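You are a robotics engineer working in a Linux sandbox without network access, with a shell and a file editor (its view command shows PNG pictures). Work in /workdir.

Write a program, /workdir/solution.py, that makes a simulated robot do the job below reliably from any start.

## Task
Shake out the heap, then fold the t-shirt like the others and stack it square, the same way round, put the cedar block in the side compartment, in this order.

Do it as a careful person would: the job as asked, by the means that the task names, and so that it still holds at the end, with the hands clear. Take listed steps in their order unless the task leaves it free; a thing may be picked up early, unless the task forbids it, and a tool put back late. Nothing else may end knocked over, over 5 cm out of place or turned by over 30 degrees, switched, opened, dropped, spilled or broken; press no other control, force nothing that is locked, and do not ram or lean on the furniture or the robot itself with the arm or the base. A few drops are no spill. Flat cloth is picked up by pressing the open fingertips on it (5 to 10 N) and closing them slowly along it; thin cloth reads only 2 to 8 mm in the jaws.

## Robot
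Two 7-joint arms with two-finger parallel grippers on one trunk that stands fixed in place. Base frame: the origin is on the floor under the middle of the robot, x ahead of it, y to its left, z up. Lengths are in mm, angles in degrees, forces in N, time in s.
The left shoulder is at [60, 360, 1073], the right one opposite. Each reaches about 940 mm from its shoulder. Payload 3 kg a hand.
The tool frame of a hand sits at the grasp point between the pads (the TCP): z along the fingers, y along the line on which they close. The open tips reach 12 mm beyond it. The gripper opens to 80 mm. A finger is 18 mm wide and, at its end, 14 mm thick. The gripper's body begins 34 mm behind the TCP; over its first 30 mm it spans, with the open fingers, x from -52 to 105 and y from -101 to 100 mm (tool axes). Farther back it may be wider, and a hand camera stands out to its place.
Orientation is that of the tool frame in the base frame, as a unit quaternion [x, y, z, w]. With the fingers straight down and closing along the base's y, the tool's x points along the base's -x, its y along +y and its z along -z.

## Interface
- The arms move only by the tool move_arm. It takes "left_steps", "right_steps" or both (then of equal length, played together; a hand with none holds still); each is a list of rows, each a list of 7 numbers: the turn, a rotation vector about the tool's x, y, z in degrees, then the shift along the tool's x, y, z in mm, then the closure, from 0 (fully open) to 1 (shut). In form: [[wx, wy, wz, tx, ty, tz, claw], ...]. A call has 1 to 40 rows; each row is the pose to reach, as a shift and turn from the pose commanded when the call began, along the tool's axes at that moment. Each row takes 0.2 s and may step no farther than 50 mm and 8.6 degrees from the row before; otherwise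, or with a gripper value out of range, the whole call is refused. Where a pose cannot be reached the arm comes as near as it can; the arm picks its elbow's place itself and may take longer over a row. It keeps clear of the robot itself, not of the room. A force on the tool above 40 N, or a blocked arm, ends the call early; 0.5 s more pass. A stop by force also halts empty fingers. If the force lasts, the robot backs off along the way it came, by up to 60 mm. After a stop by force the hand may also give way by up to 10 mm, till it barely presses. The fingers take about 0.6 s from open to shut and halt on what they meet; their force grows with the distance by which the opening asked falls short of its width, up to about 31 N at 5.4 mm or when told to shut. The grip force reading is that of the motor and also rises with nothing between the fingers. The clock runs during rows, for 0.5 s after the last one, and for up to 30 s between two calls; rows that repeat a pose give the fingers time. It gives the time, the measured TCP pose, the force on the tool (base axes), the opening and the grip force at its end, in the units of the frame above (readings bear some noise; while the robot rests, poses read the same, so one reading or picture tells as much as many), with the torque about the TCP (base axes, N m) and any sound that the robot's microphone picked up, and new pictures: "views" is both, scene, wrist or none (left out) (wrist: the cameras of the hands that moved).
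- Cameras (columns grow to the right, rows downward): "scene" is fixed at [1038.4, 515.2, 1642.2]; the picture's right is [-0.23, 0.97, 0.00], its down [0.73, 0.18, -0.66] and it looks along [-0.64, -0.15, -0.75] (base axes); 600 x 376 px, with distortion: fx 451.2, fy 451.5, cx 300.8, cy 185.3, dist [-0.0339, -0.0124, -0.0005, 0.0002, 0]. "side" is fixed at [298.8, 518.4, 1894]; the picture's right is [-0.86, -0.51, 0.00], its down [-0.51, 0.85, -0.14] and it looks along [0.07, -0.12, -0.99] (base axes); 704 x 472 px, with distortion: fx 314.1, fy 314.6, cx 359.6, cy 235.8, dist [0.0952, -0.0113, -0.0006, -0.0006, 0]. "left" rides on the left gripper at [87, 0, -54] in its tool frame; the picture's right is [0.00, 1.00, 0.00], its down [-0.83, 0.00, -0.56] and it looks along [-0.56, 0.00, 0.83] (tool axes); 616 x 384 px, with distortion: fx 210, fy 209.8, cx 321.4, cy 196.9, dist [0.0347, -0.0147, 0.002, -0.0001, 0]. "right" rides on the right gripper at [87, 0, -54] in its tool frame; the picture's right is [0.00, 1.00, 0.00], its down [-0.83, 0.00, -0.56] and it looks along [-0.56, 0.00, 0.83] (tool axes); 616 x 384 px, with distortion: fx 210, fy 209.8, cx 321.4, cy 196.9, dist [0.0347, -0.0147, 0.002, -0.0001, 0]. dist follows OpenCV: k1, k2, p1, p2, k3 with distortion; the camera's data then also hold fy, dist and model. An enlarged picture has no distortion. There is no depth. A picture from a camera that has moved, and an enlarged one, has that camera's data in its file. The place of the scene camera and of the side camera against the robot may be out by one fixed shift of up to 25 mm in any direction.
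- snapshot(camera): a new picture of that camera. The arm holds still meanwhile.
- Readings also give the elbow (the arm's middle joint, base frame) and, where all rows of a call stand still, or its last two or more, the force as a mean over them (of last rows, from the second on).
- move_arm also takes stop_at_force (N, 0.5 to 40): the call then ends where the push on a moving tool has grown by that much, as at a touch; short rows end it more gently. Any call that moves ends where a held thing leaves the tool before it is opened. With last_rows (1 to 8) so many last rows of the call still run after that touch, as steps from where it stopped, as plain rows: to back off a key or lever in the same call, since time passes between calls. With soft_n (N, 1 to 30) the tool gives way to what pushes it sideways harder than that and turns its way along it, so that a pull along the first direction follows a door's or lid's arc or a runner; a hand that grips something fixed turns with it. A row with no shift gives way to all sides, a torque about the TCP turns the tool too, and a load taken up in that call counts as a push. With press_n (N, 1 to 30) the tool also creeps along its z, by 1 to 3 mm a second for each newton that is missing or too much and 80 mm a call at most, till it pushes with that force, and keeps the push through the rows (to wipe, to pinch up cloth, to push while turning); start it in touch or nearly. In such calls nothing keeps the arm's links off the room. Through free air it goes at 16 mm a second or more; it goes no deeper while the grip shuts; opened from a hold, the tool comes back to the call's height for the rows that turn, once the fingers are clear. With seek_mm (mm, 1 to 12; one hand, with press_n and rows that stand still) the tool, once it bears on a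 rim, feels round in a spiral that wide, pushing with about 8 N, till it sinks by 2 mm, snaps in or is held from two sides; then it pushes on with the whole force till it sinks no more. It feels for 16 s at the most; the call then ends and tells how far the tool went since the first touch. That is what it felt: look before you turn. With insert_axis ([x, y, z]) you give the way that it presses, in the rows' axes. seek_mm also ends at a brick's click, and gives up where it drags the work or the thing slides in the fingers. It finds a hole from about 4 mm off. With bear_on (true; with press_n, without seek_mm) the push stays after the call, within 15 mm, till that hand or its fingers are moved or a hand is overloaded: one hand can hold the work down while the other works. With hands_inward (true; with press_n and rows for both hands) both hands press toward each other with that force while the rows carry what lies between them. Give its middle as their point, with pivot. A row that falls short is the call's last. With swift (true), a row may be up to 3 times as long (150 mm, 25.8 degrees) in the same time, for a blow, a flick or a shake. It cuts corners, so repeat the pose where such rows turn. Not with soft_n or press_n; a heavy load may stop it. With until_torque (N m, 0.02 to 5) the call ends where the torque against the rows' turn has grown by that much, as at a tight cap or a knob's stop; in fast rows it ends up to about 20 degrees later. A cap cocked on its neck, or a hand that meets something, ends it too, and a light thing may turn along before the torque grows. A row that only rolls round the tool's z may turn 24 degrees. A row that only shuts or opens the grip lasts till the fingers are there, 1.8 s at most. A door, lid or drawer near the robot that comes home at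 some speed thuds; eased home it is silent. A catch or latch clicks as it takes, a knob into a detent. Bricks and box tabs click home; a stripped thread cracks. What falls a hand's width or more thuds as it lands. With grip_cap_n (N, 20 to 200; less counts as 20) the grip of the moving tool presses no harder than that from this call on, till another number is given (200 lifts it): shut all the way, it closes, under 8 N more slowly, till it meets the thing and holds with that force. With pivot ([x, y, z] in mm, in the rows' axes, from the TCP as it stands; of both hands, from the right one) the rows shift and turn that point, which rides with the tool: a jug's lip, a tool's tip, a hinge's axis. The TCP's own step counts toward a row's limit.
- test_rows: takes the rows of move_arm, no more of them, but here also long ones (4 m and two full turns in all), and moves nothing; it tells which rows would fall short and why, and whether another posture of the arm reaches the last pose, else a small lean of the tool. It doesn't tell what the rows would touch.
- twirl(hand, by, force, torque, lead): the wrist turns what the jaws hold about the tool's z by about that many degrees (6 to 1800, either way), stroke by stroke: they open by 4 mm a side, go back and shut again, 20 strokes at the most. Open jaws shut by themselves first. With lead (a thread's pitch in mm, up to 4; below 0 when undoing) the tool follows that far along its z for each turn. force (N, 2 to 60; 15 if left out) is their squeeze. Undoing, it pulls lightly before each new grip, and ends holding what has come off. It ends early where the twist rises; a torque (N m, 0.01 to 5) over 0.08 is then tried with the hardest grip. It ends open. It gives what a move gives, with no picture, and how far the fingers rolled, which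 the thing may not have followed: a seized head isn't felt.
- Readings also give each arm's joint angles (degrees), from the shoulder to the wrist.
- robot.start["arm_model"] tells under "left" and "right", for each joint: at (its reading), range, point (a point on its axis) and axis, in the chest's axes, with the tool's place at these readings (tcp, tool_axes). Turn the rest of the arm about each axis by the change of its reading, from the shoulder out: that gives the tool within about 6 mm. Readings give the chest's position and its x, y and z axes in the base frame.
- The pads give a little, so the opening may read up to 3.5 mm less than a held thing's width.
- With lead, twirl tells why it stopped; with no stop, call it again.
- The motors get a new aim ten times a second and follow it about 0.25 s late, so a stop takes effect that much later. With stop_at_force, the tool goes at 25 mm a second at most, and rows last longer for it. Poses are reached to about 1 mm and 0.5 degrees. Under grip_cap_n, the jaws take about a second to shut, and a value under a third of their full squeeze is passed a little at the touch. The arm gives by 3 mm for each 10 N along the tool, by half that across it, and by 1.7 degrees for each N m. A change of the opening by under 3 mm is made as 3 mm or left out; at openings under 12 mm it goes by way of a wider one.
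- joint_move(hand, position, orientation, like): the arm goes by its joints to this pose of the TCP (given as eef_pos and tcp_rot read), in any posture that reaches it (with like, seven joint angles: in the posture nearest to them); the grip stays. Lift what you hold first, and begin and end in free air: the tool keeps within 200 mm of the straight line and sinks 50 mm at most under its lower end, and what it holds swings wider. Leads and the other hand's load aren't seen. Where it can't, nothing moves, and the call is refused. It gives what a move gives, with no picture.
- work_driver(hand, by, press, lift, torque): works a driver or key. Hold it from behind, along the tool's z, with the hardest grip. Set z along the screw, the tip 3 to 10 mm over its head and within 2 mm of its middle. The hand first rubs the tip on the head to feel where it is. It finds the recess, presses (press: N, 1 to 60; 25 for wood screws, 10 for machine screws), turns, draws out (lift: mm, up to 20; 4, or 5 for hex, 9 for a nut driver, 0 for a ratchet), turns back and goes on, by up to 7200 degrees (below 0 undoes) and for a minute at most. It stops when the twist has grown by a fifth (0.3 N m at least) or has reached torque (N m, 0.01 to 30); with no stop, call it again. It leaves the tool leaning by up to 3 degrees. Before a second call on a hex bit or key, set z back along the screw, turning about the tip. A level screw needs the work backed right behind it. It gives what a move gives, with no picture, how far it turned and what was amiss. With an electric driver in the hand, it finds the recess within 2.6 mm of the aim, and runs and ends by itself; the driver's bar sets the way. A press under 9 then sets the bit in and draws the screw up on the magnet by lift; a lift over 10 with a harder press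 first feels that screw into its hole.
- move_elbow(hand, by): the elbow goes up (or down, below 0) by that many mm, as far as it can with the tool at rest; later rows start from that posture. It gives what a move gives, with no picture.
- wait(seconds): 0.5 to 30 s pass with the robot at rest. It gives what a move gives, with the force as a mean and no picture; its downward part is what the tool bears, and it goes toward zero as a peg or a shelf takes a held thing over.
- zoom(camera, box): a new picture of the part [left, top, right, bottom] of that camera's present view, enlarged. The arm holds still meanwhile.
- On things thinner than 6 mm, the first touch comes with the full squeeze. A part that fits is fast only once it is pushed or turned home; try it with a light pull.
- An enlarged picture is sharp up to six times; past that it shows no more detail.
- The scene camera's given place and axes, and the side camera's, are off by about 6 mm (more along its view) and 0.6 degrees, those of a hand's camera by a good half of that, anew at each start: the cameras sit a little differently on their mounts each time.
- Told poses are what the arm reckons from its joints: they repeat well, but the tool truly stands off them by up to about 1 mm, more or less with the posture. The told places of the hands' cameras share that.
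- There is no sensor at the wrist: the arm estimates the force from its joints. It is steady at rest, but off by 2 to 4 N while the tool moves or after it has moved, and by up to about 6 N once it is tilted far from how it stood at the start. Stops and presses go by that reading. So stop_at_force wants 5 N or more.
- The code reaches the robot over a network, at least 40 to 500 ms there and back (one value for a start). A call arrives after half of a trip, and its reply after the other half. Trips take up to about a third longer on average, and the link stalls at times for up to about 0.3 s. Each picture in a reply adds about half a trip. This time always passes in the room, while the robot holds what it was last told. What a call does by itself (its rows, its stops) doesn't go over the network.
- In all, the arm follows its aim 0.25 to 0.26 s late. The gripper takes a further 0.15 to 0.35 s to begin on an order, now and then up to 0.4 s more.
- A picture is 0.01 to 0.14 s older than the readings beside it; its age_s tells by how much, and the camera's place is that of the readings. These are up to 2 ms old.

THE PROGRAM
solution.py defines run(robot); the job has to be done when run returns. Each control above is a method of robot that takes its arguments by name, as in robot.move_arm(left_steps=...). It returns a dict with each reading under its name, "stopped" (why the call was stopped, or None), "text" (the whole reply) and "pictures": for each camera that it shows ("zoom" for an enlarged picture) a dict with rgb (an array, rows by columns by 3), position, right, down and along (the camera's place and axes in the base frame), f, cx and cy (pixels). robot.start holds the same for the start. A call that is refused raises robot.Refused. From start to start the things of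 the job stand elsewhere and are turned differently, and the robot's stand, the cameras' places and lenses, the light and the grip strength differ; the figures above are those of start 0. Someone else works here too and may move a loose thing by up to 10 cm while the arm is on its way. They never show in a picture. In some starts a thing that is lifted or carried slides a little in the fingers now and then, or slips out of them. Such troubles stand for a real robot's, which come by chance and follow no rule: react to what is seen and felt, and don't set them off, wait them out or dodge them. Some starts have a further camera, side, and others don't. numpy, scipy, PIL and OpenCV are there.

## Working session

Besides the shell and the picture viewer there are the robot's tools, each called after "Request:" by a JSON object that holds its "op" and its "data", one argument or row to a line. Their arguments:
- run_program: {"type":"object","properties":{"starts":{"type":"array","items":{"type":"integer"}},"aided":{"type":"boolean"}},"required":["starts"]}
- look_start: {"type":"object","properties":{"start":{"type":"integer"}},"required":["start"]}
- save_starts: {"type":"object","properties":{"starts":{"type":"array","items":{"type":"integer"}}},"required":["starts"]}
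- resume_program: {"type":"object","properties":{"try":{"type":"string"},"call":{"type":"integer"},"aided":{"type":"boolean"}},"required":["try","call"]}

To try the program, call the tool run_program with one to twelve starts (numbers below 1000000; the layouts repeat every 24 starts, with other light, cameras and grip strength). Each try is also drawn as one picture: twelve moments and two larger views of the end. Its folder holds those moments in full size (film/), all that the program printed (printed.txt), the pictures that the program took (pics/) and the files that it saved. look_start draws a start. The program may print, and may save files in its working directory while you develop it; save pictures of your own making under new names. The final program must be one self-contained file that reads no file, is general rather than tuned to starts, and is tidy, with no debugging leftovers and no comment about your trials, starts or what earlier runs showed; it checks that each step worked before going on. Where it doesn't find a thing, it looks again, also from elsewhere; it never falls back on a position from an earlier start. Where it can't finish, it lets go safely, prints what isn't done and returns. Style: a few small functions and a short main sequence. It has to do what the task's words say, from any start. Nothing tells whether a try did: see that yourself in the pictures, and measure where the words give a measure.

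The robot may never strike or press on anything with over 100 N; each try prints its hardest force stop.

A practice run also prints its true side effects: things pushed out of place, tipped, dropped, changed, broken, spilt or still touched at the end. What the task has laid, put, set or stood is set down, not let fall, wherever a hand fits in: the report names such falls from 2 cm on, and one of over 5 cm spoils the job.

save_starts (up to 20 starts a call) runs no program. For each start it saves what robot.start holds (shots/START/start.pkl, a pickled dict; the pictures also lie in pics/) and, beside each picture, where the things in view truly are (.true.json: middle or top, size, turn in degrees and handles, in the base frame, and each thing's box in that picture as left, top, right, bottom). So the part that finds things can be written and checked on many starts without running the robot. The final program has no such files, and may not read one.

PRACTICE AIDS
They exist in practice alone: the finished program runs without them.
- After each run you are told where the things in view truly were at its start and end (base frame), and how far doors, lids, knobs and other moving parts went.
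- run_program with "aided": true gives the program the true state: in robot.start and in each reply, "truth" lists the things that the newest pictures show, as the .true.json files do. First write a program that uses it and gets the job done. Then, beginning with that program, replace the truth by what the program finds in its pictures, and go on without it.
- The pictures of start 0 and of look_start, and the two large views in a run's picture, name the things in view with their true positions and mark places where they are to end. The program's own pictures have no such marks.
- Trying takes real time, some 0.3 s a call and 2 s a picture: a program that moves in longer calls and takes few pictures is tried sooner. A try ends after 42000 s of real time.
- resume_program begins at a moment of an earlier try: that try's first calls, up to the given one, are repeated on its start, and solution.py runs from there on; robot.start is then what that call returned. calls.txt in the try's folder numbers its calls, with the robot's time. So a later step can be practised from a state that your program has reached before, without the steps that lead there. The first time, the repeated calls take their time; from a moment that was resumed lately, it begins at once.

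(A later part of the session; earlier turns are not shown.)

```bash
cd /workdir; sed -n 361,700p dev/job.py; cat dev/dbg.py dev/w.py build.sh
```

```text
    out = azimuth(hand, point)
    q = shifted(gripping(hand, above(point, level + 34), out + 90, out), claw=OPEN)
    bench.withdraw(OTHER[hand])
    arms.go(hand, shifted(q, (0, 0, 100)))
    arms.move({hand: [shifted(q, (0, 0, 40))]})
    arms.move({hand: [q]}, stop_at_force=8)
    arms.grip([hand], SHUT)
    if not arms.holds(hand, 1.5):
        arms.grip([hand], PINCH)
        pinch(arms, {hand: arms[hand]})
    return hand, min(norm(points - point).max() + 170 + 2 * norm(point - bench.shirt), 500)


# ---------------------------------------------------------------- the tray

def locate_tray(bench):
    """Look where the tray stands. Returns the picture."""
    picture = bench.look(bench.tray, 250, TRAY_HEIGHT, nearest_hand(bench.home))
    bench.tray = find_tray(picture, bench.tray, bench.tray[2] + np.arange(-45, 46, 3))
    return picture


def tray_is_at(bench, site, slack=15):
    return norm(bench.tray[:2] - site[:2]) < slack and abs(wrap(bench.tray[2] - site[2])) < slack / 3


def push_tray(bench, goal):
    """Take the tray by the outer wall of its side compartment and slide it toward a site."""
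    arms, hand, tray = bench.arms, nearest_hand(bench.home), bench.tray
    turn = wrap(goal[2] - tray[2])
    walls = [above(place(site, TRAY_WALL), 21) for site in (tray, goal)]
    start = gripping(hand, walls[0], tray[2], azimuth(hand, walls[0]) - 45 * SIDE[hand] - turn / 2, twist=0)
    end = gripping(hand, walls[1], goal[2], start[3] + turn, twist=0)
    for q, site in ((start, tray), (end, goal)):
        q[4:6] -= 12 * way(site[2])
    arms.go(hand, shifted(start, (0, 0, 110)))
    arms.move({hand: [shifted(start, (0, 0, 25))]})
    if not arms.move({hand: [start]}, stop_at_force=10):
        arms.grip([hand], SHUT)
    if arms.holds(hand):
        with suppress(Failure):
            arms.move({hand: [shifted(end, claw=SHUT)]}, step=25)
        bench.tray = goal + (arms[hand] - end)[[0, 1, 3]]
    arms.let_go([hand])


def slide_tray(bench, goal):
    """Bring the tray to a site. Returns the picture that shows it there."""
    for tries_left in (3, 2, 1, 0):
        picture = locate_tray(bench)
        if tray_is_at(bench, goal):
            return picture
        if tries_left:
            push_tray(bench, goal)
    raise Failure("the tray does not go where it is pushed")


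def fetch_pile(bench, fold):
    """Slide the tray to where both hands reach the pile from the strip. Returns the pile's site."""
    locate_tray(bench)
    if not tray_is_at(bench, bench.home, 30):
        bench.home = bench.tray
    picture = slide_tray(bench, best_sites(lambda tray: tray_margins(bench, tray, fold))[0])
    return find_pile(picture, bench.tray)


# ---------------------------------------------------------------- the shirt

def take_corner(bench, corner, hanger):
    """Take a hem corner with the right hand: the lowest tip, when the shirt hangs by its middle or by a shoulder."""
    if bench.arms.holds("left"):
        corner = put_down(bench, "left")
    elif hanger is not None:
        take_edge(bench, hand_for(hanger), hanger, lane=8)
        corner = put_down(bench, hand_for(hanger))
    elif corner is None:
        corner = put_down(bench, *grab_heap(bench))
    take_edge(bench, "right", corner)


def spread(bench):
    """With a hem corner in the right hand, go by the far sleeve to the near shoulder, and lay the shirt flat.

    Returns the site of that corner.
    """
    arms = bench.arms
    take_edge(bench, "left", trail(bench, "right", "left", 500, 210))
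    site = plan_spread(bench, 1, 480, 200, grid((10, 120), (-110, 90)) + grid((120, 210), (-130, 220)), {"left": (45, 30)})
    lay_down(arms, site, 1, (455, 510), 325, 125)
    arms.let_go(["left"])
    take_edge(bench, "left", site_at(site, 80, 25, 180), lane=8)
    site = plan_spread(bench, -1, 385, 350, grid((50, 350), (-205, 200)) + grid((0, 50), (-190, -50)),
                       {"left": (285, -190), "right": (285, 175)})
    lay_down(arms, site, -1, (290, 430), 372, 22)
    arms.let_go(HANDS)
    bench.shirt = place(site, 195)
    return site_at(site, 300, 150, 45)


def lay_flat(bench):
    """Shake the shirt out and lay it flat, from however it lies or hangs."""
    corner, hanger, bench.corner, bench.hanger = bench.corner, bench.hanger, None, None
    if not bench.arms.holds("right"):
        take_corner(bench, corner, hanger)
    if corner is None:
        bench.corner = spread(bench)
    else:
        bench.hanger = spread(bench)  # if the same tip fails twice, it is no hem corner


def inspect_flat(bench):
    """Check that the shirt lies flat, front up. Returns the ends of the line along which its near side is to fold."""
    picture = bench.look(bench.shirt, 300, 6, "left")
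    cloth = Cloth(picture, above(bench.shirt, 6), 400)
    fit, site = find_flat_shirt(picture, above(bench.shirt, 6))
    note("flat", round(fit, 2), site)
    if fit < 0.77:
        raise Failure("the shirt does not lie flat")
    neck = cloth.neck(place(site, 205))
    neck[2] = site[2] + wrap(neck[2] - site[2]) / 2
    front_up = front_band(bench.arms.photo("left", above(place(neck, -30), 6), 110), neck) > 0.027
    bench.corner, bench.hanger = None, site_at(neck, -40, -100 if front_up else 100)
    if not front_up or not 0 < wrap(site[2]) < 180:
        raise Failure("the shirt lies the wrong way round")
    ahead, aside = spots_of(site, cloth.outline)
    far_corner = cloth.outline[np.argmax(-aside - 1.3 * ahead)]
    seam, hem = cloth.outline[spots_of(neck, cloth.outline)[1] > 0], cloth.outline[(ahead < -150) & (aside > 0)]
    if not len(hem) or norm(far_corner - place(site, -200, -145)) > 50:
        raise Failure("the hem does not lie flat")
    top = seam[np.argmin(abs(norm(seam - neck[:2]) - 6 - STRIP_WIDTH / 2))]
    bottom = hem[np.argmin(abs(norm(hem - far_corner) - 136 - STRIP_WIDTH / 2) + 3 * np.maximum(22 - bench.depth(hem), 0))]
    note("neck", neck, far_corner, round(norm(bottom - far_corner)), spot_of(site, bottom), bench.depth(bottom[None]))
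    return {"left": cloth.inside(top, 32), "right": cloth.inside(bottom, 32) + 10 * way(site[2])}


def fold_sides(bench, ends, strip):
    """Lift the flat shirt along a line beside the collar, and lay it down with both sides folded under."""
    arms, along = bench.arms, heading(ends["left"] - ends["right"])
    turn = wrap(strip[2] - along)
    pinch(arms, {h: gripping(h, above(ends[h], 24), along + 90, azimuth(h, ends[h]) - 45 * SIDE[h] - turn / 2) for h in HANDS})
    bench.hanger = None
    gap = hang_out(arms, strip[:2], strip[2], 440, 320, 420)
    stops = [(315 - 1.5 * STRIP_WIDTH, 345)] * 3 + [(-20 - STRIP_WIDTH / 2, STRIP_WIDTH + 10), (STRIP_WIDTH / 2 - 5, 20)]
    carry(arms, [(place(strip, 0, aside), height) for aside, height in stops], strip[2], gap - 5, step=30)
    arms.let_go(HANDS)
    bench.shirt, bench.hanger = strip[:2], site_at(strip, 160, -66)


def inspect_strip(bench, strip):
    """Check that the strip is even, with the collar in its middle. Returns the site of its last fold."""
    cloth = Cloth(bench.look(place(strip, 25), 250, 12), above(strip, 12), 330)
    site = oblong(cloth.points[spots_of(strip, cloth.points)[0] > -60], strip[2])
    neck = cloth.neck(place(site, spots_of(site, cloth.points)[0].max()))
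    fold = site_at(np.array([*neck[:2], site[2]]), -FOLD_LINE)
    fold = site_at(fold, 0, cloth.edges(fold, [0]).mean())
    fold[2] += wrap(heading(neck[:2] - fold[:2]) - site[2]) / 2
    note("strip", fold, "neck", spot_of(fold, neck), round(wrap(neck[2] - fold[2])), np.round(cloth.edges(fold, range(-150, 200, 50)).T).astype(int).tolist())
    if abs(abs(cloth.edges(fold, range(-50, 151, 50))) - STRIP_WIDTH / 2).max() > 17 or abs(spot_of(fold, neck)[1]) > 18:
        raise Failure("the sides are not folded evenly")
    return fold


def fold_onto_pile(bench, fold, pile):
    """Lift the strip by its middle, all layers together, and lay it on the pile with the hem half underneath."""
    arms, top = bench.arms, PILE_HEIGHT + FOLD_LINE
    pinch(arms, {h: shifted(gripping(h, above(place(fold, 0, SIDE[h] * LIFT_GAP / 2), 30), fold[2], fold[2] - 90 * SIDE[h],
                                     10, range(LIFT_TILT, 24, 3)), claw=WIDE) for h in HANDS}, thickness=4)
    bench.hanger = None
    here, now, gap = held_line(arms)
    first, last = (place(pile, ahead) for ahead in LAYING)
    carry(arms, [(here, 100)], now, gap + 3, tilt=LIFT_TILT, step=25)
    carry(arms, [(here, top + 30)], now, gap + 3, tilt=LIFT_TILT, step=30)
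    carry(arms, [(first, top + 25)] * 3, pile[2] + 90, gap + 3, tilt=LIFT_TILT, step=30)
    carry(arms, [(first, top + 5)] * 2 + [(last, PILE_HEIGHT + 30)], pile[2] + 90, gap + 3, TRAY_HEIGHT, LIFT_TILT, step=25)
    arms.let_go(HANDS)
    bench.shirt = pile[:2]


def inspect_stack(bench, pile):
    """Check the folded shirt's size and edges against the pile's, and that its collar shows in the middle."""
    level = PILE_HEIGHT + 14
    cloth = Cloth(bench.look(pile, 190, level), above(pile, level), 260)
    low, high = np.percentile(spots_of(pile, cloth.points), (0, 100), 1)
    misfit = np.abs([high - low - FOLDED_SIZE, high - FOLDED_SIZE / 2, low + FOLDED_SIZE / 2]).max()
    bulge = abs(np.median(cloth.edges(pile, range(-90, 91, 15)), 0) - (low[1], high[1])).max()
    note("stack", low, high, high - low, "misfit", round(misfit), "bulge", round(bulge), np.round(cloth.edges(pile, range(-90, 91, 45)).T).astype(int).tolist())
    collar = spot_of(pile, cloth.neck(place(pile, FOLDED_SIZE[0] / 2)))[1]
    note("collar", round(collar))
    if misfit > 24 or bulge > 15 or abs(collar) > 22:
        raise Failure("the folded shirt does not sit square on the pile")


def tidy_up(bench, keep_hold=False):
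    """Free the hands and put the tray back. One hand may keep its hold on the shirt for the next try."""
    arms, tray_out = bench.arms, not tray_is_at(bench, bench.home)
    holder = next((h for h in reversed(HANDS) if arms.holds(h) and arms[h][2] > TABLE + 90), None)
    for hand in HANDS:
        if hand != holder and arms.claw[hand] != OPEN:
            arms.let_go([hand])
    if holder and (tray_out or not keep_hold):
        bench.corner = put_down(bench, holder)
    if tray_out:
        stacked = bench.level(bench.shirt) > PILE_HEIGHT
        slide_tray(bench, bench.home)
        if stacked:
            bench.shirt, bench.hanger = bench.pile(bench.tray)[:2], site_at(bench.pile(bench.tray), 60, -66)


def stack_shirt(bench):
    """Shake out, fold and stack the shirt, and begin again from how it lies whenever a check fails."""
    strip = plan_strip(bench)
    for tries_left in reversed(range(12)):
        try:
            tidy_up(bench, keep_hold=True)
            lay_flat(bench)
            fold_sides(bench, inspect_flat(bench), strip)
            fold = inspect_strip(bench, strip)
            pile = fetch_pile(bench, fold)
            fold_onto_pile(bench, fold, pile)
            return inspect_stack(bench, pile)
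        except Failure as failure:
            note("AGAIN", failure, traceback.format_exc().splitlines()[-6:-1:2])
            if not tries_left or bench.arms.reply["time"] > PATIENCE_S:
                raise
            print(f"Beginning the shirt again: {failure}.")


# ---------------------------------------------------------------- the block

def locate_block(bench, hand, height, yaw=None):
    """The block's site from one look at where it was."""
    near = above(bench.block, BLOCK[2])
    bench.arms.go(hand, viewing(hand, near, height, yaw))
    plan = Plan(bench.arms.photo(hand, near, 0.5 * height), near, 0.6 * height, 1.5)
    score, site = find_block(plan, bench.depth(plan.xy) > 0, range(0, 180, 3))
    note("block", round(score, 2), site)
    if score < 0.3:
        raise Failure("the block is not where it was")
    return site


def block_poses(hand, block, goal, floor):
    """Poses that take the block by its ends and set it down, leaning alike: away from the right of the goal site."""
    for tilt in (-18, 18):
        with suppress(Failure):
            yaw = goal[2] + 90 * np.sign(tilt)
            end = gripping(hand, above(goal, floor + 17), goal[2], yaw, 0, [tilt])
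            start = gripping(hand, above(block, 19), block[2], end[3], 0, [tilt])
            if abs(wrap(end[3] - yaw)) < 1:
                return shifted(start, claw=OPEN), shifted(end, claw=SHUT)
    raise Failure("the block is out of reach")


def move_block(bench, hand, goal, floor):
    """Carry the block to a site. Two looks from opposite sides cancel the camera's error."""
    arms = bench.arms
    yaw = block_poses(hand, bench.block, goal, floor)[0][3]
    opposite = min(yaw - 180, yaw + 180, key=lambda y: abs(feasible_yaw(hand, bench.block, y) - y))
    first, second = (locate_block(bench, hand, 210, y) for y in (opposite, yaw))
    if norm(first[:2] - second[:2]) > 20:
        raise Failure("the block has moved")
    bench.block = second + np.array([*(first - second)[:2], wrap(first[2] - second[2], 180)]) / 2
    start, end = block_poses(hand, bench.block, goal, floor)
    arms.move({hand: [shifted(start, (0, 0, 70)), shifted(start, (0, 0, 20))]})
    if arms.move({hand: [start]}, stop_at_force=7):
        raise Failure("a finger came down on the block")
    arms.grip([hand], SHUT)
    if abs(arms.opening(hand) - BLOCK[0]) > 5:
        raise Failure("the block is not between the fingers")
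    arms.move({hand: [shifted(start, (0, 0, 42), SHUT), shifted(end, (0, 0, 44 - floor)), shifted(end, (0, 0, 28))]})
    arms.move({hand: [end]}, stop_at_force=6)
    if arms[hand][2] > end[2] + 9:
        raise Failure("the block met something on its way down")


def block_route(bench):
    """The hand, goal and floor height for the block's next move: into the compartment, or else nearer to it."""
    goal = min((site_at(bench.tray, COMPARTMENT + 3, aside, 90) for aside in (-60, 60)), key=lambda site: norm(site[:2]))
    for hand in sorted(HANDS, key=lambda h: radius(h, goal)):
        with suppress(Failure):
            block_poses(hand, bench.block, goal, TRAY_FLOOR)
            return hand, goal, TRAY_FLOOR
    goal = best_sites(lambda site: [bench.room(site[..., :2]) - 60, bench.depth(site[..., :2]) - 50,
                                    *(reach(h, site[..., :2], 760) for h in HANDS)])[0]
    hand = nearest_hand(bench.block)
    return hand, np.array([*goal[:2], azimuth(hand, goal) + 90]), 0


def stow_block(bench):
    """Move the block until a look shows it in the side compartment."""
    arms, play = bench.arms, 10
    for _ in range(14):
        hand, goal, floor = block_route(bench)
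        bench.withdraw(OTHER[hand])
        before = bench.block
        try:
            bench.block = locate_block(bench, hand, 320)
        except Failure:
            bench.look_round()
            bench.block = bench.likeliest_block()
            continue
        if (abs(spot_of(bench.tray, bench.block) - (COMPARTMENT, 0)) < (play, 115)).all():
            return
        if norm(bench.block[:2] - before[:2]) < 30:
            try:
                move_block(bench, hand, goal, floor)
                play = 18
            except Failure as failure:
                print(f"Beginning the block again: {failure}.")
                play = 10
            if arms.claw[hand] == SHUT:
                bench.block = np.array([*arms[hand][:2], arms[hand][3] + 90])
            arms.grip([hand], OPEN)
    raise Failure("it would not go in")


# ---------------------------------------------------------------- the job

def clear_hands(bench):
    bench.arms.grip(HANDS, OPEN)
    for hand in HANDS:
        bench.withdraw(hand)


def run(robot):
    try:
        bench = study_table(Arms(robot))
    except Failure as failure:
        print(f"Nothing is done: {failure}.")
        return
    for step, undone in ((stack_shirt, "The t-shirt is not folded and stacked neatly"),
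                         (tidy_up, "The tray is not back in its place"),
                         (stow_block, "The cedar block is not in the side compartment"),
                         (clear_hands, "The hands are not clear")):
        try:
            step(bench)
        except Failure as failure:
            print(f"{undone}: {failure}.")


# ---------------------------------------------------------------- development aids
import os, pickle, time, traceback
np.set_printoptions(precision=1, suppress=True, linewidth=200)
LOG = open('log.txt', 'a')
def note(*a):
    LOG.write(' '.join(str(x) for x in a).replace('np.float32','').replace('np.float64','').replace('array','') + '\n'); LOG.flush()
try: START = int(os.getcwd().split('start')[-1].split('_')[0])
except ValueError: START = -1
FILM = True
class Spy:
    def __init__(s, robot):
        s.r = robot; s.start = robot.start; s.Refused = robot.Refused; s.n = 0; s.truth = {}; s.t0 = time.time()
    def __getattr__(s, name):
        def call(**k):
            s.n += 1
            rows = k.get('left_steps') or k.get('right_steps') or []
            if name == 'move_arm' and FILM and len(rows) > 2 and 'press_n' not in k and any(k.get(h + '_steps', [[0]])[0][-1] == 1 for h in HANDS): k['views'] = 'scene'
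            r = getattr(s.r, name)(**k)
            for t in r.get('truth') or []: s.truth[t['name']] = t
            if r.get('pictures'):
                if 'views' not in k: pickle.dump({k2: v for k2, v in r.items()}, open(f'{s.n:03d}_{k.get("camera", "m")}{"z" if name == "zoom" else ""}.pkl', 'wb'))
                t = next((t for t in r.get('truth') or [] if t['name'] == 'yellow t-shirt'), None)
                note(f'  #{s.n} {name} {k.get("camera")}', *([np.int32(t['own_corners']).tolist(), np.int32(t['neck']), t['lies_open'], t['top_z']] if t else []))
            if 'left_eef_pos' in r:
                rows = len(k.get('left_steps') or k.get('right_steps') or [])
                note(f'  #{s.n} t={r["time"]} ({time.time() - s.t0:.0f}) {rows or name}', *[f'{h[0].upper()}{np.round(r[h + "_eef_pos"]).astype(int)} F{np.round(r[h + "_ft_force"]).astype(int)} o{r[h + "_opening"]} j{np.round(r[h + "_joint angles"]).astype(int)}' for h in HANDS if h + '_steps' in k or k.get('hand') == h], (r['stopped'] or '')[:110], *[l[:160] for l in r['text'].splitlines() if 'short' in l or 'thud' in l or 'sound' in l])
            return r
        return call


PATIENCE_S = 450
_run = run
_print = print
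def print(*a):
    note('PRINT', *a); _print(*a)
def run(robot):
    try:
        _run(Spy(robot))
    except Exception:
        note('CRASH', traceback.format_exc()); _print(traceback.format_exc()[-600:])
cd /workdir; cat dev/core.py dev/see.py dev/dbg.py dev/job.py $1 > solution.py
```

```bash
cd /workdir; cat tmp/v3.py; cat tmp/lib.py; ls runs | tail -30; cat tmp/fk2.py
```

```text
from lib import *
run=sys.argv[1]; key=sys.argv[2]; W=int(sys.argv[3]); cols=int(sys.argv[4])
lv,half={'flat':(6,330),'strip':(12,260),'stack':(60,170),'tip':(8,260)}[key.split()[0]]
ims=[]
for name,pic,t,l in shots(run,key,1,[int(a) for a in sys.argv[5:]] or None):
    plan=Plan(pic,pic['position']+pic['along']*((pic['position'][2]-TABLE-lv)/-pic['along'][2]),700,4); c=plan.xy[largest(plan.yellow,3)].mean(0)
    v=View(pic,above(c,lv),half,W,name)
    if t:
        for k,q in enumerate(t['own_corners']): cv2.putText(v.im,'HHSS'[k]+str(k),tuple(int(a) for a in v.px(q)),0,.4,(255,0,0),1)
        v.truth(t)
    if key.startswith('tip'):
        q=[float(a) for a in re.search(r'\[(.*?)\]',l)[1].split()]; v.dot(q,(0,0,255),6); v.text(l[:9])
    if key=='flat': v.text(l[:9])
    ims.append(cv2.resize(v.im,(W,W)))
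while len(ims)%cols: ims.append(0*ims[0])
cv2.imwrite('tmp/a.png',np.vstack([np.hstack(ims[i:i+cols]) for i in range(0,len(ims),cols)])); print(len(ims))
import sys,re,glob,pickle,os; sys.path[:0]=['/workdir','/workdir/tmp']; os.chdir('/workdir')
exec(open('dev/core.py').read()); exec(open('dev/see.py').read())
np.set_printoptions(precision=1, suppress=True, linewidth=200)
def note(*a): pass
from mont import mont
def shots(run,key,back,starts=None):
    for d in sorted(glob.glob(f'runs/{run}_start*')):
        n=int(d.split('start')[1])
        if starts and n not in starts: continue
        z=[]
        for l in open(d+'/log.txt'):
            m=re.match(r'  #(\d+) (zoom|snapshot)',l)
            if m: z.append(int(m[1]))
            if l.startswith(key):
                r=pickle.load(open(glob.glob(f'{d}/{z[-back]:03d}_*.pkl')[0],'rb'))
                t=next((t for t in r.get('truth') or [] if t['name']=='yellow t-shirt'),None)
                yield f'{n}/{z[-back]}',list(r['pictures'].values())[0],t,l
class View:
    def __init__(s,pic,c,half,w,name=''):
        s.p=Plan(pic,c,half,2*half/w); s.im=np.ascontiguousarray(np.uint8(s.p.rgb[...,::-1]*s.p.seen[...,None])[::-1,::-1].swapaxes(0,1)[...].swapaxes(0,1).swapaxes(0,1)); s.w=s.im.shape[0]
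        cv2.putText(s.im,name,(3,14),0,.5,(0,255,0),1)
    def px(s,q): a=(np.array(q)[...,:2]-s.p.xy[0,0])/s.p.cell; return np.int32(np.round(s.w-1-a[...,::-1]))
    def dot(s,q,col=(255,0,0),r=4): cv2.circle(s.im,s.px(q),r,col,1)
    def line(s,q,col=(255,0,0),closed=False): cv2.polylines(s.im,[s.px(q)],closed,col,1)
    def text(s,t,y=30): cv2.putText(s.im,t,(3,y),0,.45,(255,255,255),1)
    def truth(s,t):
        for q in t['own_corners']+[t['neck']]: s.dot(q,(255,255,255),3)
014_start96
014_start97
014_start98
014_start99
015_start1
016_start120
016_start121
016_start122
016_start124
016_start125
016_start126
016_start128
016_start130
016_start131
016_start134
016_start135
016_start139
017_start11
018_start144
018_start145
018_start146
018_start147
018_start148
018_start149
018_start152
018_start153
018_start155
018_start157
018_start159
018_start167
import sys,os; sys.path[:0]=['/workdir','/workdir/tmp']
os.chdir('/workdir/tmp/w')
from fake import *
import glob,traceback,time
import solution as S
from solution import *
from o1 import frame
def pic(n,k): return list(pickle.load(open(sorted(glob.glob(f'/workdir/runs/014_start{n}/{k:03d}_*.pkl'))[0],'rb'))['pictures'].values())[0]
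class F(Fake):
    def __init__(s,n):
        st=pickle.load(open(f'/workdir/shots/{n%24}/start.pkl','rb')); Fake.__init__(s,st,None); s.q=[pic(n,k) for k in(1,2,4,5,7,8,10,11,12)]; s.worst=[0,999,0,0]; s.big=False; s.arms=None
    def nxt(s): return s.q.pop(0) if len(s.q)>1 else s.q[0]
    def snapshot(s,camera): return dict(pictures={camera:s.nxt()})
    def zoom(s,camera,box): return dict(pictures={'zoom':s.nxt()})
    def move_arm(s,**k):
        r=Fake.move_arm(s,**k); r['stopped']=None
        if s.big:
            for h in HANDS:
                if s.st[h+'_opening']<5: s.st[h+'_opening']=r[h+'_opening']=70
        if len(s.q)==1:
          A=s.arms; old=A.reply; A.reply=r
          s.worst=[max(s.worst[0],*[span(h,A[h]) for h in HANDS]),min(s.worst[1],norm(A['left'][:3]-A['right'][:3])),min(s.worst[2],*[r[h+'_joint angles'][6] for h in HANDS]),max(s.worst[3],*[r[h+'_joint angles'][6] for h in HANDS])]; A.reply=old
          if V: print('   ',*[np.int32(A2) for A2 in (Arms.__getitem__(type('x',(),dict(reply=r,claw=A.claw)),h) for h in HANDS)])
        return r
V=os.environ.get('V')
out=[]
real={k:getattr(S,k) for k in('find_tray','find_pile','carry','Cloth','lay_down','take_edge','fold_sides','fold_onto_pile','stow_block','Arms','Spy','Bench')}
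def shape(site,poly):
    c=real['Cloth'].__new__(real['Cloth']); P=places(site,poly); o=P.min(0)-10
    m=cv2.fillPoly(np.zeros((600,600),np.uint8),[np.int32((P-o)/1.5)],1)
    e=cv2.findContours(m,cv2.RETR_EXTERNAL,cv2.CHAIN_APPROX_NONE)[0][0][:,0]
    c.points=np.argwhere(m)[:,::-1]*1.5+o; c.outline=e*1.5+o; return c
sym=lambda p:p+[(a,-b) for a,b in p[::-1]]
FLAT=sym([(190,0),(210,52),(160,220),(70,220),(50,150),(-205,150)]); STRIP=sym([(195,0),(215,52),(200,90),(-200,90)]); PACK=sym([(90,0),(112,52),(100,92),(-112,92)])
for n in map(int,sys.argv[1:]):
    out.clear(); t0=time.time(); st={}
    for k,v in real.items(): setattr(S,k,v)
    k,o,a,ax=frame(n); R=F(n)
    def note(*x):
        if x[0]=='site':
            s=x[1].reshape(-1,3); out.append('  '+' '.join(str(np.int32([*((q[:2]-o)@ax.T)[::-1],wrap(q[2]-a)])) for q in s)+f' {x[2].min()} {x[2].clip(-99,99)}')
        elif x[0] not in('blocks','tray','tip','taut'): out.append(' '.join(str(y) for y in x))
    S.note=note; S.Spy=lambda r:r
    def arms_(r): R.arms=real['Arms'](r); return R.arms
    S.Arms=arms_
    def bench_(arms,nearer):
        b=st['b']=real['Bench'](arms,nearer); S.find_tray=lambda p,near,ang: near; S.find_pile=lambda p,t: b.pile(t); return b
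    S.Bench=bench_
    def take_edge(bench,hand,site,lane=200):
        bench.look(site,200,8,hand); p=place(site,25); o_=azimuth(hand,p); pinch(bench.arms,{hand:gripping(hand,above(p,24),o_+90,o_)})
    S.take_edge=take_edge
    def carry(arms,stops,across,gap,*a,**k):
        if 'stop_at_force' in k: gap={510:475,430:385}.get(gap,gap-35)
        real['carry'](arms,stops,across,gap,*a,**k)
    S.carry=carry
    def lay(arms,site,side,*a):
        real['lay_down'](arms,site,side,*a)
        if side<0: st['shape']=(np.array([*place(site,195),site[2]-90]),FLAT)
    S.lay_down=lay
    def fs(b,ends,strip): real['fold_sides'](b,ends,strip); st['shape']=(strip,STRIP)
    def fp(b,fold,pile):
        real['fold_onto_pile'](b,fold,pile); st['shape']=(pile,PACK)
    def sb(b): R.big=True; out.append(f'route {block_route(b)}'); real['stow_block'](b)
    S.fold_sides=fs; S.fold_onto_pile=fp; S.stow_block=sb
    S.find_flat_shirt=lambda p,near:(.8,st['shape'][0]); S.front_band=lambda *a:.05
    S.Cloth=lambda p,c,s: shape(*st['shape']) if 'shape' in st else shape(np.array([*st['b'].shirt,0]),sym([(105,105),(-105,105)]))
    S.find_block0=None; S.locate_block=lambda b,h,H,yaw=None:(b.arms.go(h,viewing(h,above(b.block,22),H,yaw)),b.block)[1]
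    try: S.run(R)
    except Exception: out.append(traceback.format_exc()[-700:])
    print(n,k,'sim',round(R.t),'cpu',round(time.time()-t0),'worst',np.int32(R.worst)); print('\n'.join(out))
```

```bash
cd /workdir; for d in runs/018_start*; do echo == $d; grep -v '^  #' $d/log.txt | grep -v '^band\|^blocks\|^block \|^elbow' | cut -c1-230 | head -24; done | head -150
```

```text
== runs/018_start144
tray 0.102 [ 83.8 879.6 321. ]
bench [ 83.8 879.6 321. ] [ 55.  892.9 413.1] [780.1 127.8] [512.5 282.   40. ]
site [ 665.8  132.8   31.3  413.7  502.7 -104.3] [  1 -18  52  64 284 236  32 137 127   2   4   4   3 204 238 -10  -2  -8 -13  34]
site [621.8 197.  -51.4] [205   0  20   3  14  12 121 155]
tip right [690.4 130.3] 32 [0.]
site [721.7 159.3 -64.5] [ 59  68  84  67  56  73 843 186]
tip left [743.9  68.2] 32 [0.]
site [371.  601.2  -6.4] [195  49 111  60 167  67 206]
taut 299 400
AGAIN an arm could not get where it was to go ['  File "solution.py", line 299, in let_go', '    ~~~~~~~~~^^^^^^^^^^^^^^^^^^^^^^^^^^^^^^^^^^^^^^^^^^^^^^^^^^^^^^^^^^^^^^^^^^', '    raise Failure("an arm could not get where it was t
PRINT Beginning the shirt again: an arm could not get where it was to go.
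site [454.1 298.2 122.5] [ 19 -11 -24   2 -16 108 471  41]
tip right [448.6 380.7] 32 [7.]
site [721.7 159.3 -64.5] [ 59  68  84  67  56  73 843 186]
tip left [711.1 161.8] 32 [0.]
site [371.  601.2  -6.4] [195  49 111  60 167  67 206]
taut 379 467
tip left [411.2 614.7] 32 [0.]
site [644.4 559.2 175.2] [110 -12  50   0  29 140 279 -10  -2]
taut 312 418
flat 0.72 [425.1 550.5  66. ]
AGAIN the shirt does not lie flat ['  File "solution.py", line 1138, in stack_shirt', '                      ~~~~~~~~~~~~^^^^^^^', '    raise Failure("the shirt does not lie flat")']
PRINT Beginning the shirt again: the shirt does not lie flat.
tip right [371.5 382.8] 32 [0.]
== runs/018_start145
tray 0.12 [625.3 564.3 282. ]
bench [625.3 564.3 282. ] [612.3 592.3 373.4] [ 554.7 -378. ] [481. -96.  10.]
site [ 672.5  110.6   31.5  511.3  395.5 -116.4] [ 32  66 438  52 302 244  40 146 126  59 108 157 195  61 118  71  78  50  47  44]
site [ 546.8 -325.4  -97.5] [108 142  99  63  79  73 705 169]
tip right [ 509.  -403.8] 32 [0.]
site [ 672.6  215.7 -147.1] [ 59 149 187  64 181  64 160  89]
tip left [715.6 229. ] 32 [0.]
site [534.9 229.  -37.9] [117 137 230 104 135 166 154]
taut 414 510
tip left [578.  210.3] 32 [0.]
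site [785.   87.5 166.6] [ 49 102 255  21  54 112 115 153  32]
taut 320 362
flat 0.89 [585.3 157.7  75. ]
neck [589.3 364.5  85.6] [671.8 -62.3] 221 [-199.7   80.6] [55.8]
taut 327 396
strip [664.2 109.4  31.5] neck [226.1  -4.4] 6 [[-87, -83, -81, -83, -83, -81, -80], [82, 83, 83, 83, 85, 84, 87]]
tray 0.122 [625.3 564.3 282. ]
site [ 505.6  396.4 -117.1] [ 62 108 155 196  63 101  69  71  46  48  43]
tray 0.123 [625.3 564.3 282. ]
tray 0.132 [ 505.9  393.2 -117.2]
stack [-112.   -95.3] [120.7 101.3] [232.8 196.6] misfit 8 bulge 5 [[-91, -91, -91, -89, -91], [87, 89, 97, 99, 99]]
collar -6
tray 0.124 [ 505.9  393.2 -117.2]
tray 0.114 [623.3 559.5 282.1]
== runs/018_start146
tray 0.127 [815.9 623.  262.5]
bench [815.9 623.  262.5] [808.6 651.5 355.2] [ 743.  -439.3] [670.  -92.5  20. ]
site [ 682.9   31.8   15.   672.3  346.7 -127.2] [  7 -11  87  -1 235 189 124  46 156  11 132 241 174  27  13  97 220 175  -5  45]
site [ 740.8 -327.7  -95.8] [218 150 130  65  74  76 707 170]
tip right [ 713.1 -408.8] 32 [0.]
site [678.6 250.  -66.7] [ 31  91 153  34  33 265 132 190]
tip left [636.9 283.7] 32 [0.]
site [657.  170.1  -6.4] [ 77  85 351  87 115 144  70]
taut 416 510
tip left [713.8 175.8] 32 [0.]
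site [940.2 126.2 174.7] [ 16   4 264  14  29 196  39 138   5]
taut 315 388
flat 0.89 [736.1 164.2  87. ]
neck [717.6 375.9  89.8] [864.6 -38.8] 222 [-209.1   82.7] [42.6]
taut 364 400
strip [669.8  40.5  13.4] neck [226.    1.9] 0 [[0, -77, -75, -78, -85, -85, -83], [0, -14, 85, 78, 75, 76, 79]]
tray 0.123 [815.9 623.  263. ]
site [ 669.5  354.1 -126.9] [  5 127 240 174  13   5  98 216 178  -8  44]
tray 0.123 [815.9 623.  263. ]
tray 0.137 [ 670.   360.2 -126.3]
stack [-104.  -102.2] [120.7  94.9] [224.7 197.1] misfit 10 bulge 12 [[-82, -91, -86, -95, -97], [73, 73, 83, 89, 87]]
collar 4
tray 0.123 [ 670.   360.2 -126.3]
tray 0.117 [815.2 628.6 263. ]
== runs/018_start147
tray 0.127 [103.9 898.4 320. ]
bench [103.9 898.4 320. ] [ 76.1 912.1 412.1] [769.5 106.4] [484.5 341.5  40. ]
site [624.1 140.8  41.7 385.9 535.3 -97.9] [ -4 -21  36 120 204 226  50 181 124 -25 121 198 223 218 248  12 -13 -19 -41  33]
site [600.8 210.4 -48.3] [181  22  24  20  21  31 142 152]
tip right [640.6 139.4] 32 [0.]
site [695.5 183.3 -63. ] [ 64  78 116  76  61  88 795 186]
tip left [718.6 175.7] 32 [0.]
site [354.6 619.4  -5.4] [195  38  99  45 170  65 205]
taut 359 494
tip left [439.5 620.2] 32 [0.]
site [618.4 584.1 175. ] [121 -32  23  -8  29 146 274 -26  -2]
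taut 297 360
flat 0.9 [409.1 621.3  81. ]
neck [434.6 834.5  84.2] [523.1 407.8] 206 [-211.9   59.1] [21.9]
taut 358 398
strip [596.1 125.9  41.4] neck [226.   -1.3] -5 [[0, 0, -54, -84, -82, -82, -83], [0, 0, 69, 83, 79, 75, 79]]
AGAIN the sides are not folded evenly ['Traceback (most recent call last):', '    fold = inspect_strip(bench, strip)', '    raise Failure("the sides are not folded evenly")']
PRINT Beginning the shirt again: the sides are not folded evenly.
tip left [791.1 214.6] 32 [0.]
site [840.8 -88.2 137.8] [  0  63 -12  -1 -19 -16  91  53]
AGAIN the shirt is not where it was ['    ~~~~~~~~~^^^^^^^^^^^^^^^^^^^^^^^^', '    cloth = Cloth(bench.look(site, 200, level, hand), above(site, level), 300)', '    raise Failure("the shirt is not where it was")']
PRINT Beginning the shirt again: the shirt is not where it was.
AGAIN the fingers caught no cloth ['  File "solution.py", line 932, in grab_heap', '    ~~~~~^^^^^^^^^^^^^^^^^^^^^^^^^^', '    raise Failure("the fingers caught no cloth")']
PRINT Beginning the shirt again: the fingers caught no cloth.
== runs/018_start148
tray 0.112 [780.1 570.3 284.5]
bench [780.1 570.3 284.5] [763.7 596.3 376.1] [ 666.8 -490.4] [ 610.5 -159.    10. ]
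site [ 675.7   38.6   17.7  625.3  357.3 -123.6] [ 35   7 172  10 254 189 122  67 150  34 137 225 194  33  28  42 180 162  16  46]
site [ 690.7 -388.   -95.8] [251 170 173  68  76  74 726 170]
tip right [ 662.9 -491.2] 32 [0.]
site [654.5 228.8 -60.2] [ 63  84 166  64  62 326 114 187]
tip left [684.5 254.3] 32 [0.]
site [623.  126.1 -11. ] [ 94 155 351  89 124 161  90]
taut 382 498
tip left [685.1 125.6] 32 [0.]
site [910.2 114.9 175.2] [ 47  34 265  36  53 203  59 170  28]
taut 308 401
flat 0.83 [680.9 141.3  84. ]
neck [661.9 357.8  87. ] [786.4 -62.2] 216 [-206.5   89.4] [22.4]
taut 364 409
strip [668.2  37.   17.3] neck [226.    1.9] -1 [[-73, -80, -87, -96, -100, -101, -101], [-49, 87, 94, 95, 95, 93, 94]]
tray 0.113 [780.1 570.3 284. ]
site [ 627.4  358.9 -123.5] [ 35 139 223 194  28  34  42 182 164  13  46]
tray 0.116 [780.1 570.3 284. ]
tray 0.129 [ 626.   358.7 -123.8]
stack [-116.6 -111.7] [103.3 124.2] [220.  235.9] misfit 47 bulge 14 [[-85, -92, -101, -108, -87], [108, 105, 117, 121, 100]]
collar 2
AGAIN the folded shirt does not sit square on the pile ['Traceback (most recent call last):', '    return inspect_stack(bench, pile)', '    raise Failure("the folded shirt does not sit square on the pile")']
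PRINT Beginning the shirt again: the folded shirt does not sit square on the pile.
== runs/018_start149
tray 0.059 [781.2 625.4 281.5]
tray 0.06 [782.4 627.1 281.5]
tray 0.058 [781.4 626.5 281. ]
PRINT Nothing is done: the tray is not where it was.
== runs/018_start152
tray 0.115 [628.1 867.8 269. ]
bench [628.1 867.8 269. ] [617.3 897.4 360.9] [ 562.9 -140.1] [467. 191. 170.]
site [ 525.6 -190.2   67.8  497.7  431.5 -111.2] [ -1  27  91 160 246 -16 294 364 -14  20 129 204 193 374  77 125  70  36  18  45]
site [540.9 -30.7 -94.9] [203  76 131  61  76  77 640 170]
tip right [ 533.8 -129.1] 32 [0.]
site [535.3 -68.1 -94.8] [178  70 139  63  77 121 678 197]
tip left [ 511.6 -114.9] 32 [0.]
site [523.5 497.7 -28.7] [105 121 122  78 135 157 138]
taut 330 438
AGAIN an arm could not get where it was to go ['  File "solution.py", line 299, in let_go', '    ~~~~~~~~~^^^^^^^^^^^^^^^^^^^^^^^^^^^^^^^^^^^^^^^^^^^^^^^^^^^^^^^^^^^^^^^^^^', '    raise Failure("an arm could not get where it was t
PRINT Beginning the shirt again: an arm could not get where it was to go.
site [449.  238.3  88.1] [ 28 160 -18  -9  -5  31 416  30]
AGAIN stopped in row 21 (left hand): the force on the tool passed its limit at 40 N (the readings are from after the stop); the commanded pose is now the measured one ['  File "solution.py", line 868, in trail', '    ~~~~~~~~~^^^^
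PRINT Beginning the shirt again: stopped in row 21 (left hand): the force on the tool passed its limit at 40 N (the readings are from after the stop); the commanded pose is now the measured one.
site [ 548.3   26.1 -107.5] [212  56 140  10  55  -8  -8 167]
tip right [532.4 -26.6] 32 [0.]
site [535.3 -68.1 -94.8] [178  70 139  63  77 121 678 197]
tip left [ 484.4 -105.9] 32 [0.]
site [523.5 497.7 -28.7] [105 121 122  78 135 157 138]
```

```bash
cd /workdir; python tmp/v3.py 018 flat 400 4 && cp tmp/a.png tmp/a_flat.png; python tmp/v3.py 018 strip 400 4 && cp tmp/a.png tmp/a_strip.png; python tmp/v3.py 018 stack 400 4 && cp tmp/a.png tmp/a_stack.png
```

```text
20
12
8
```

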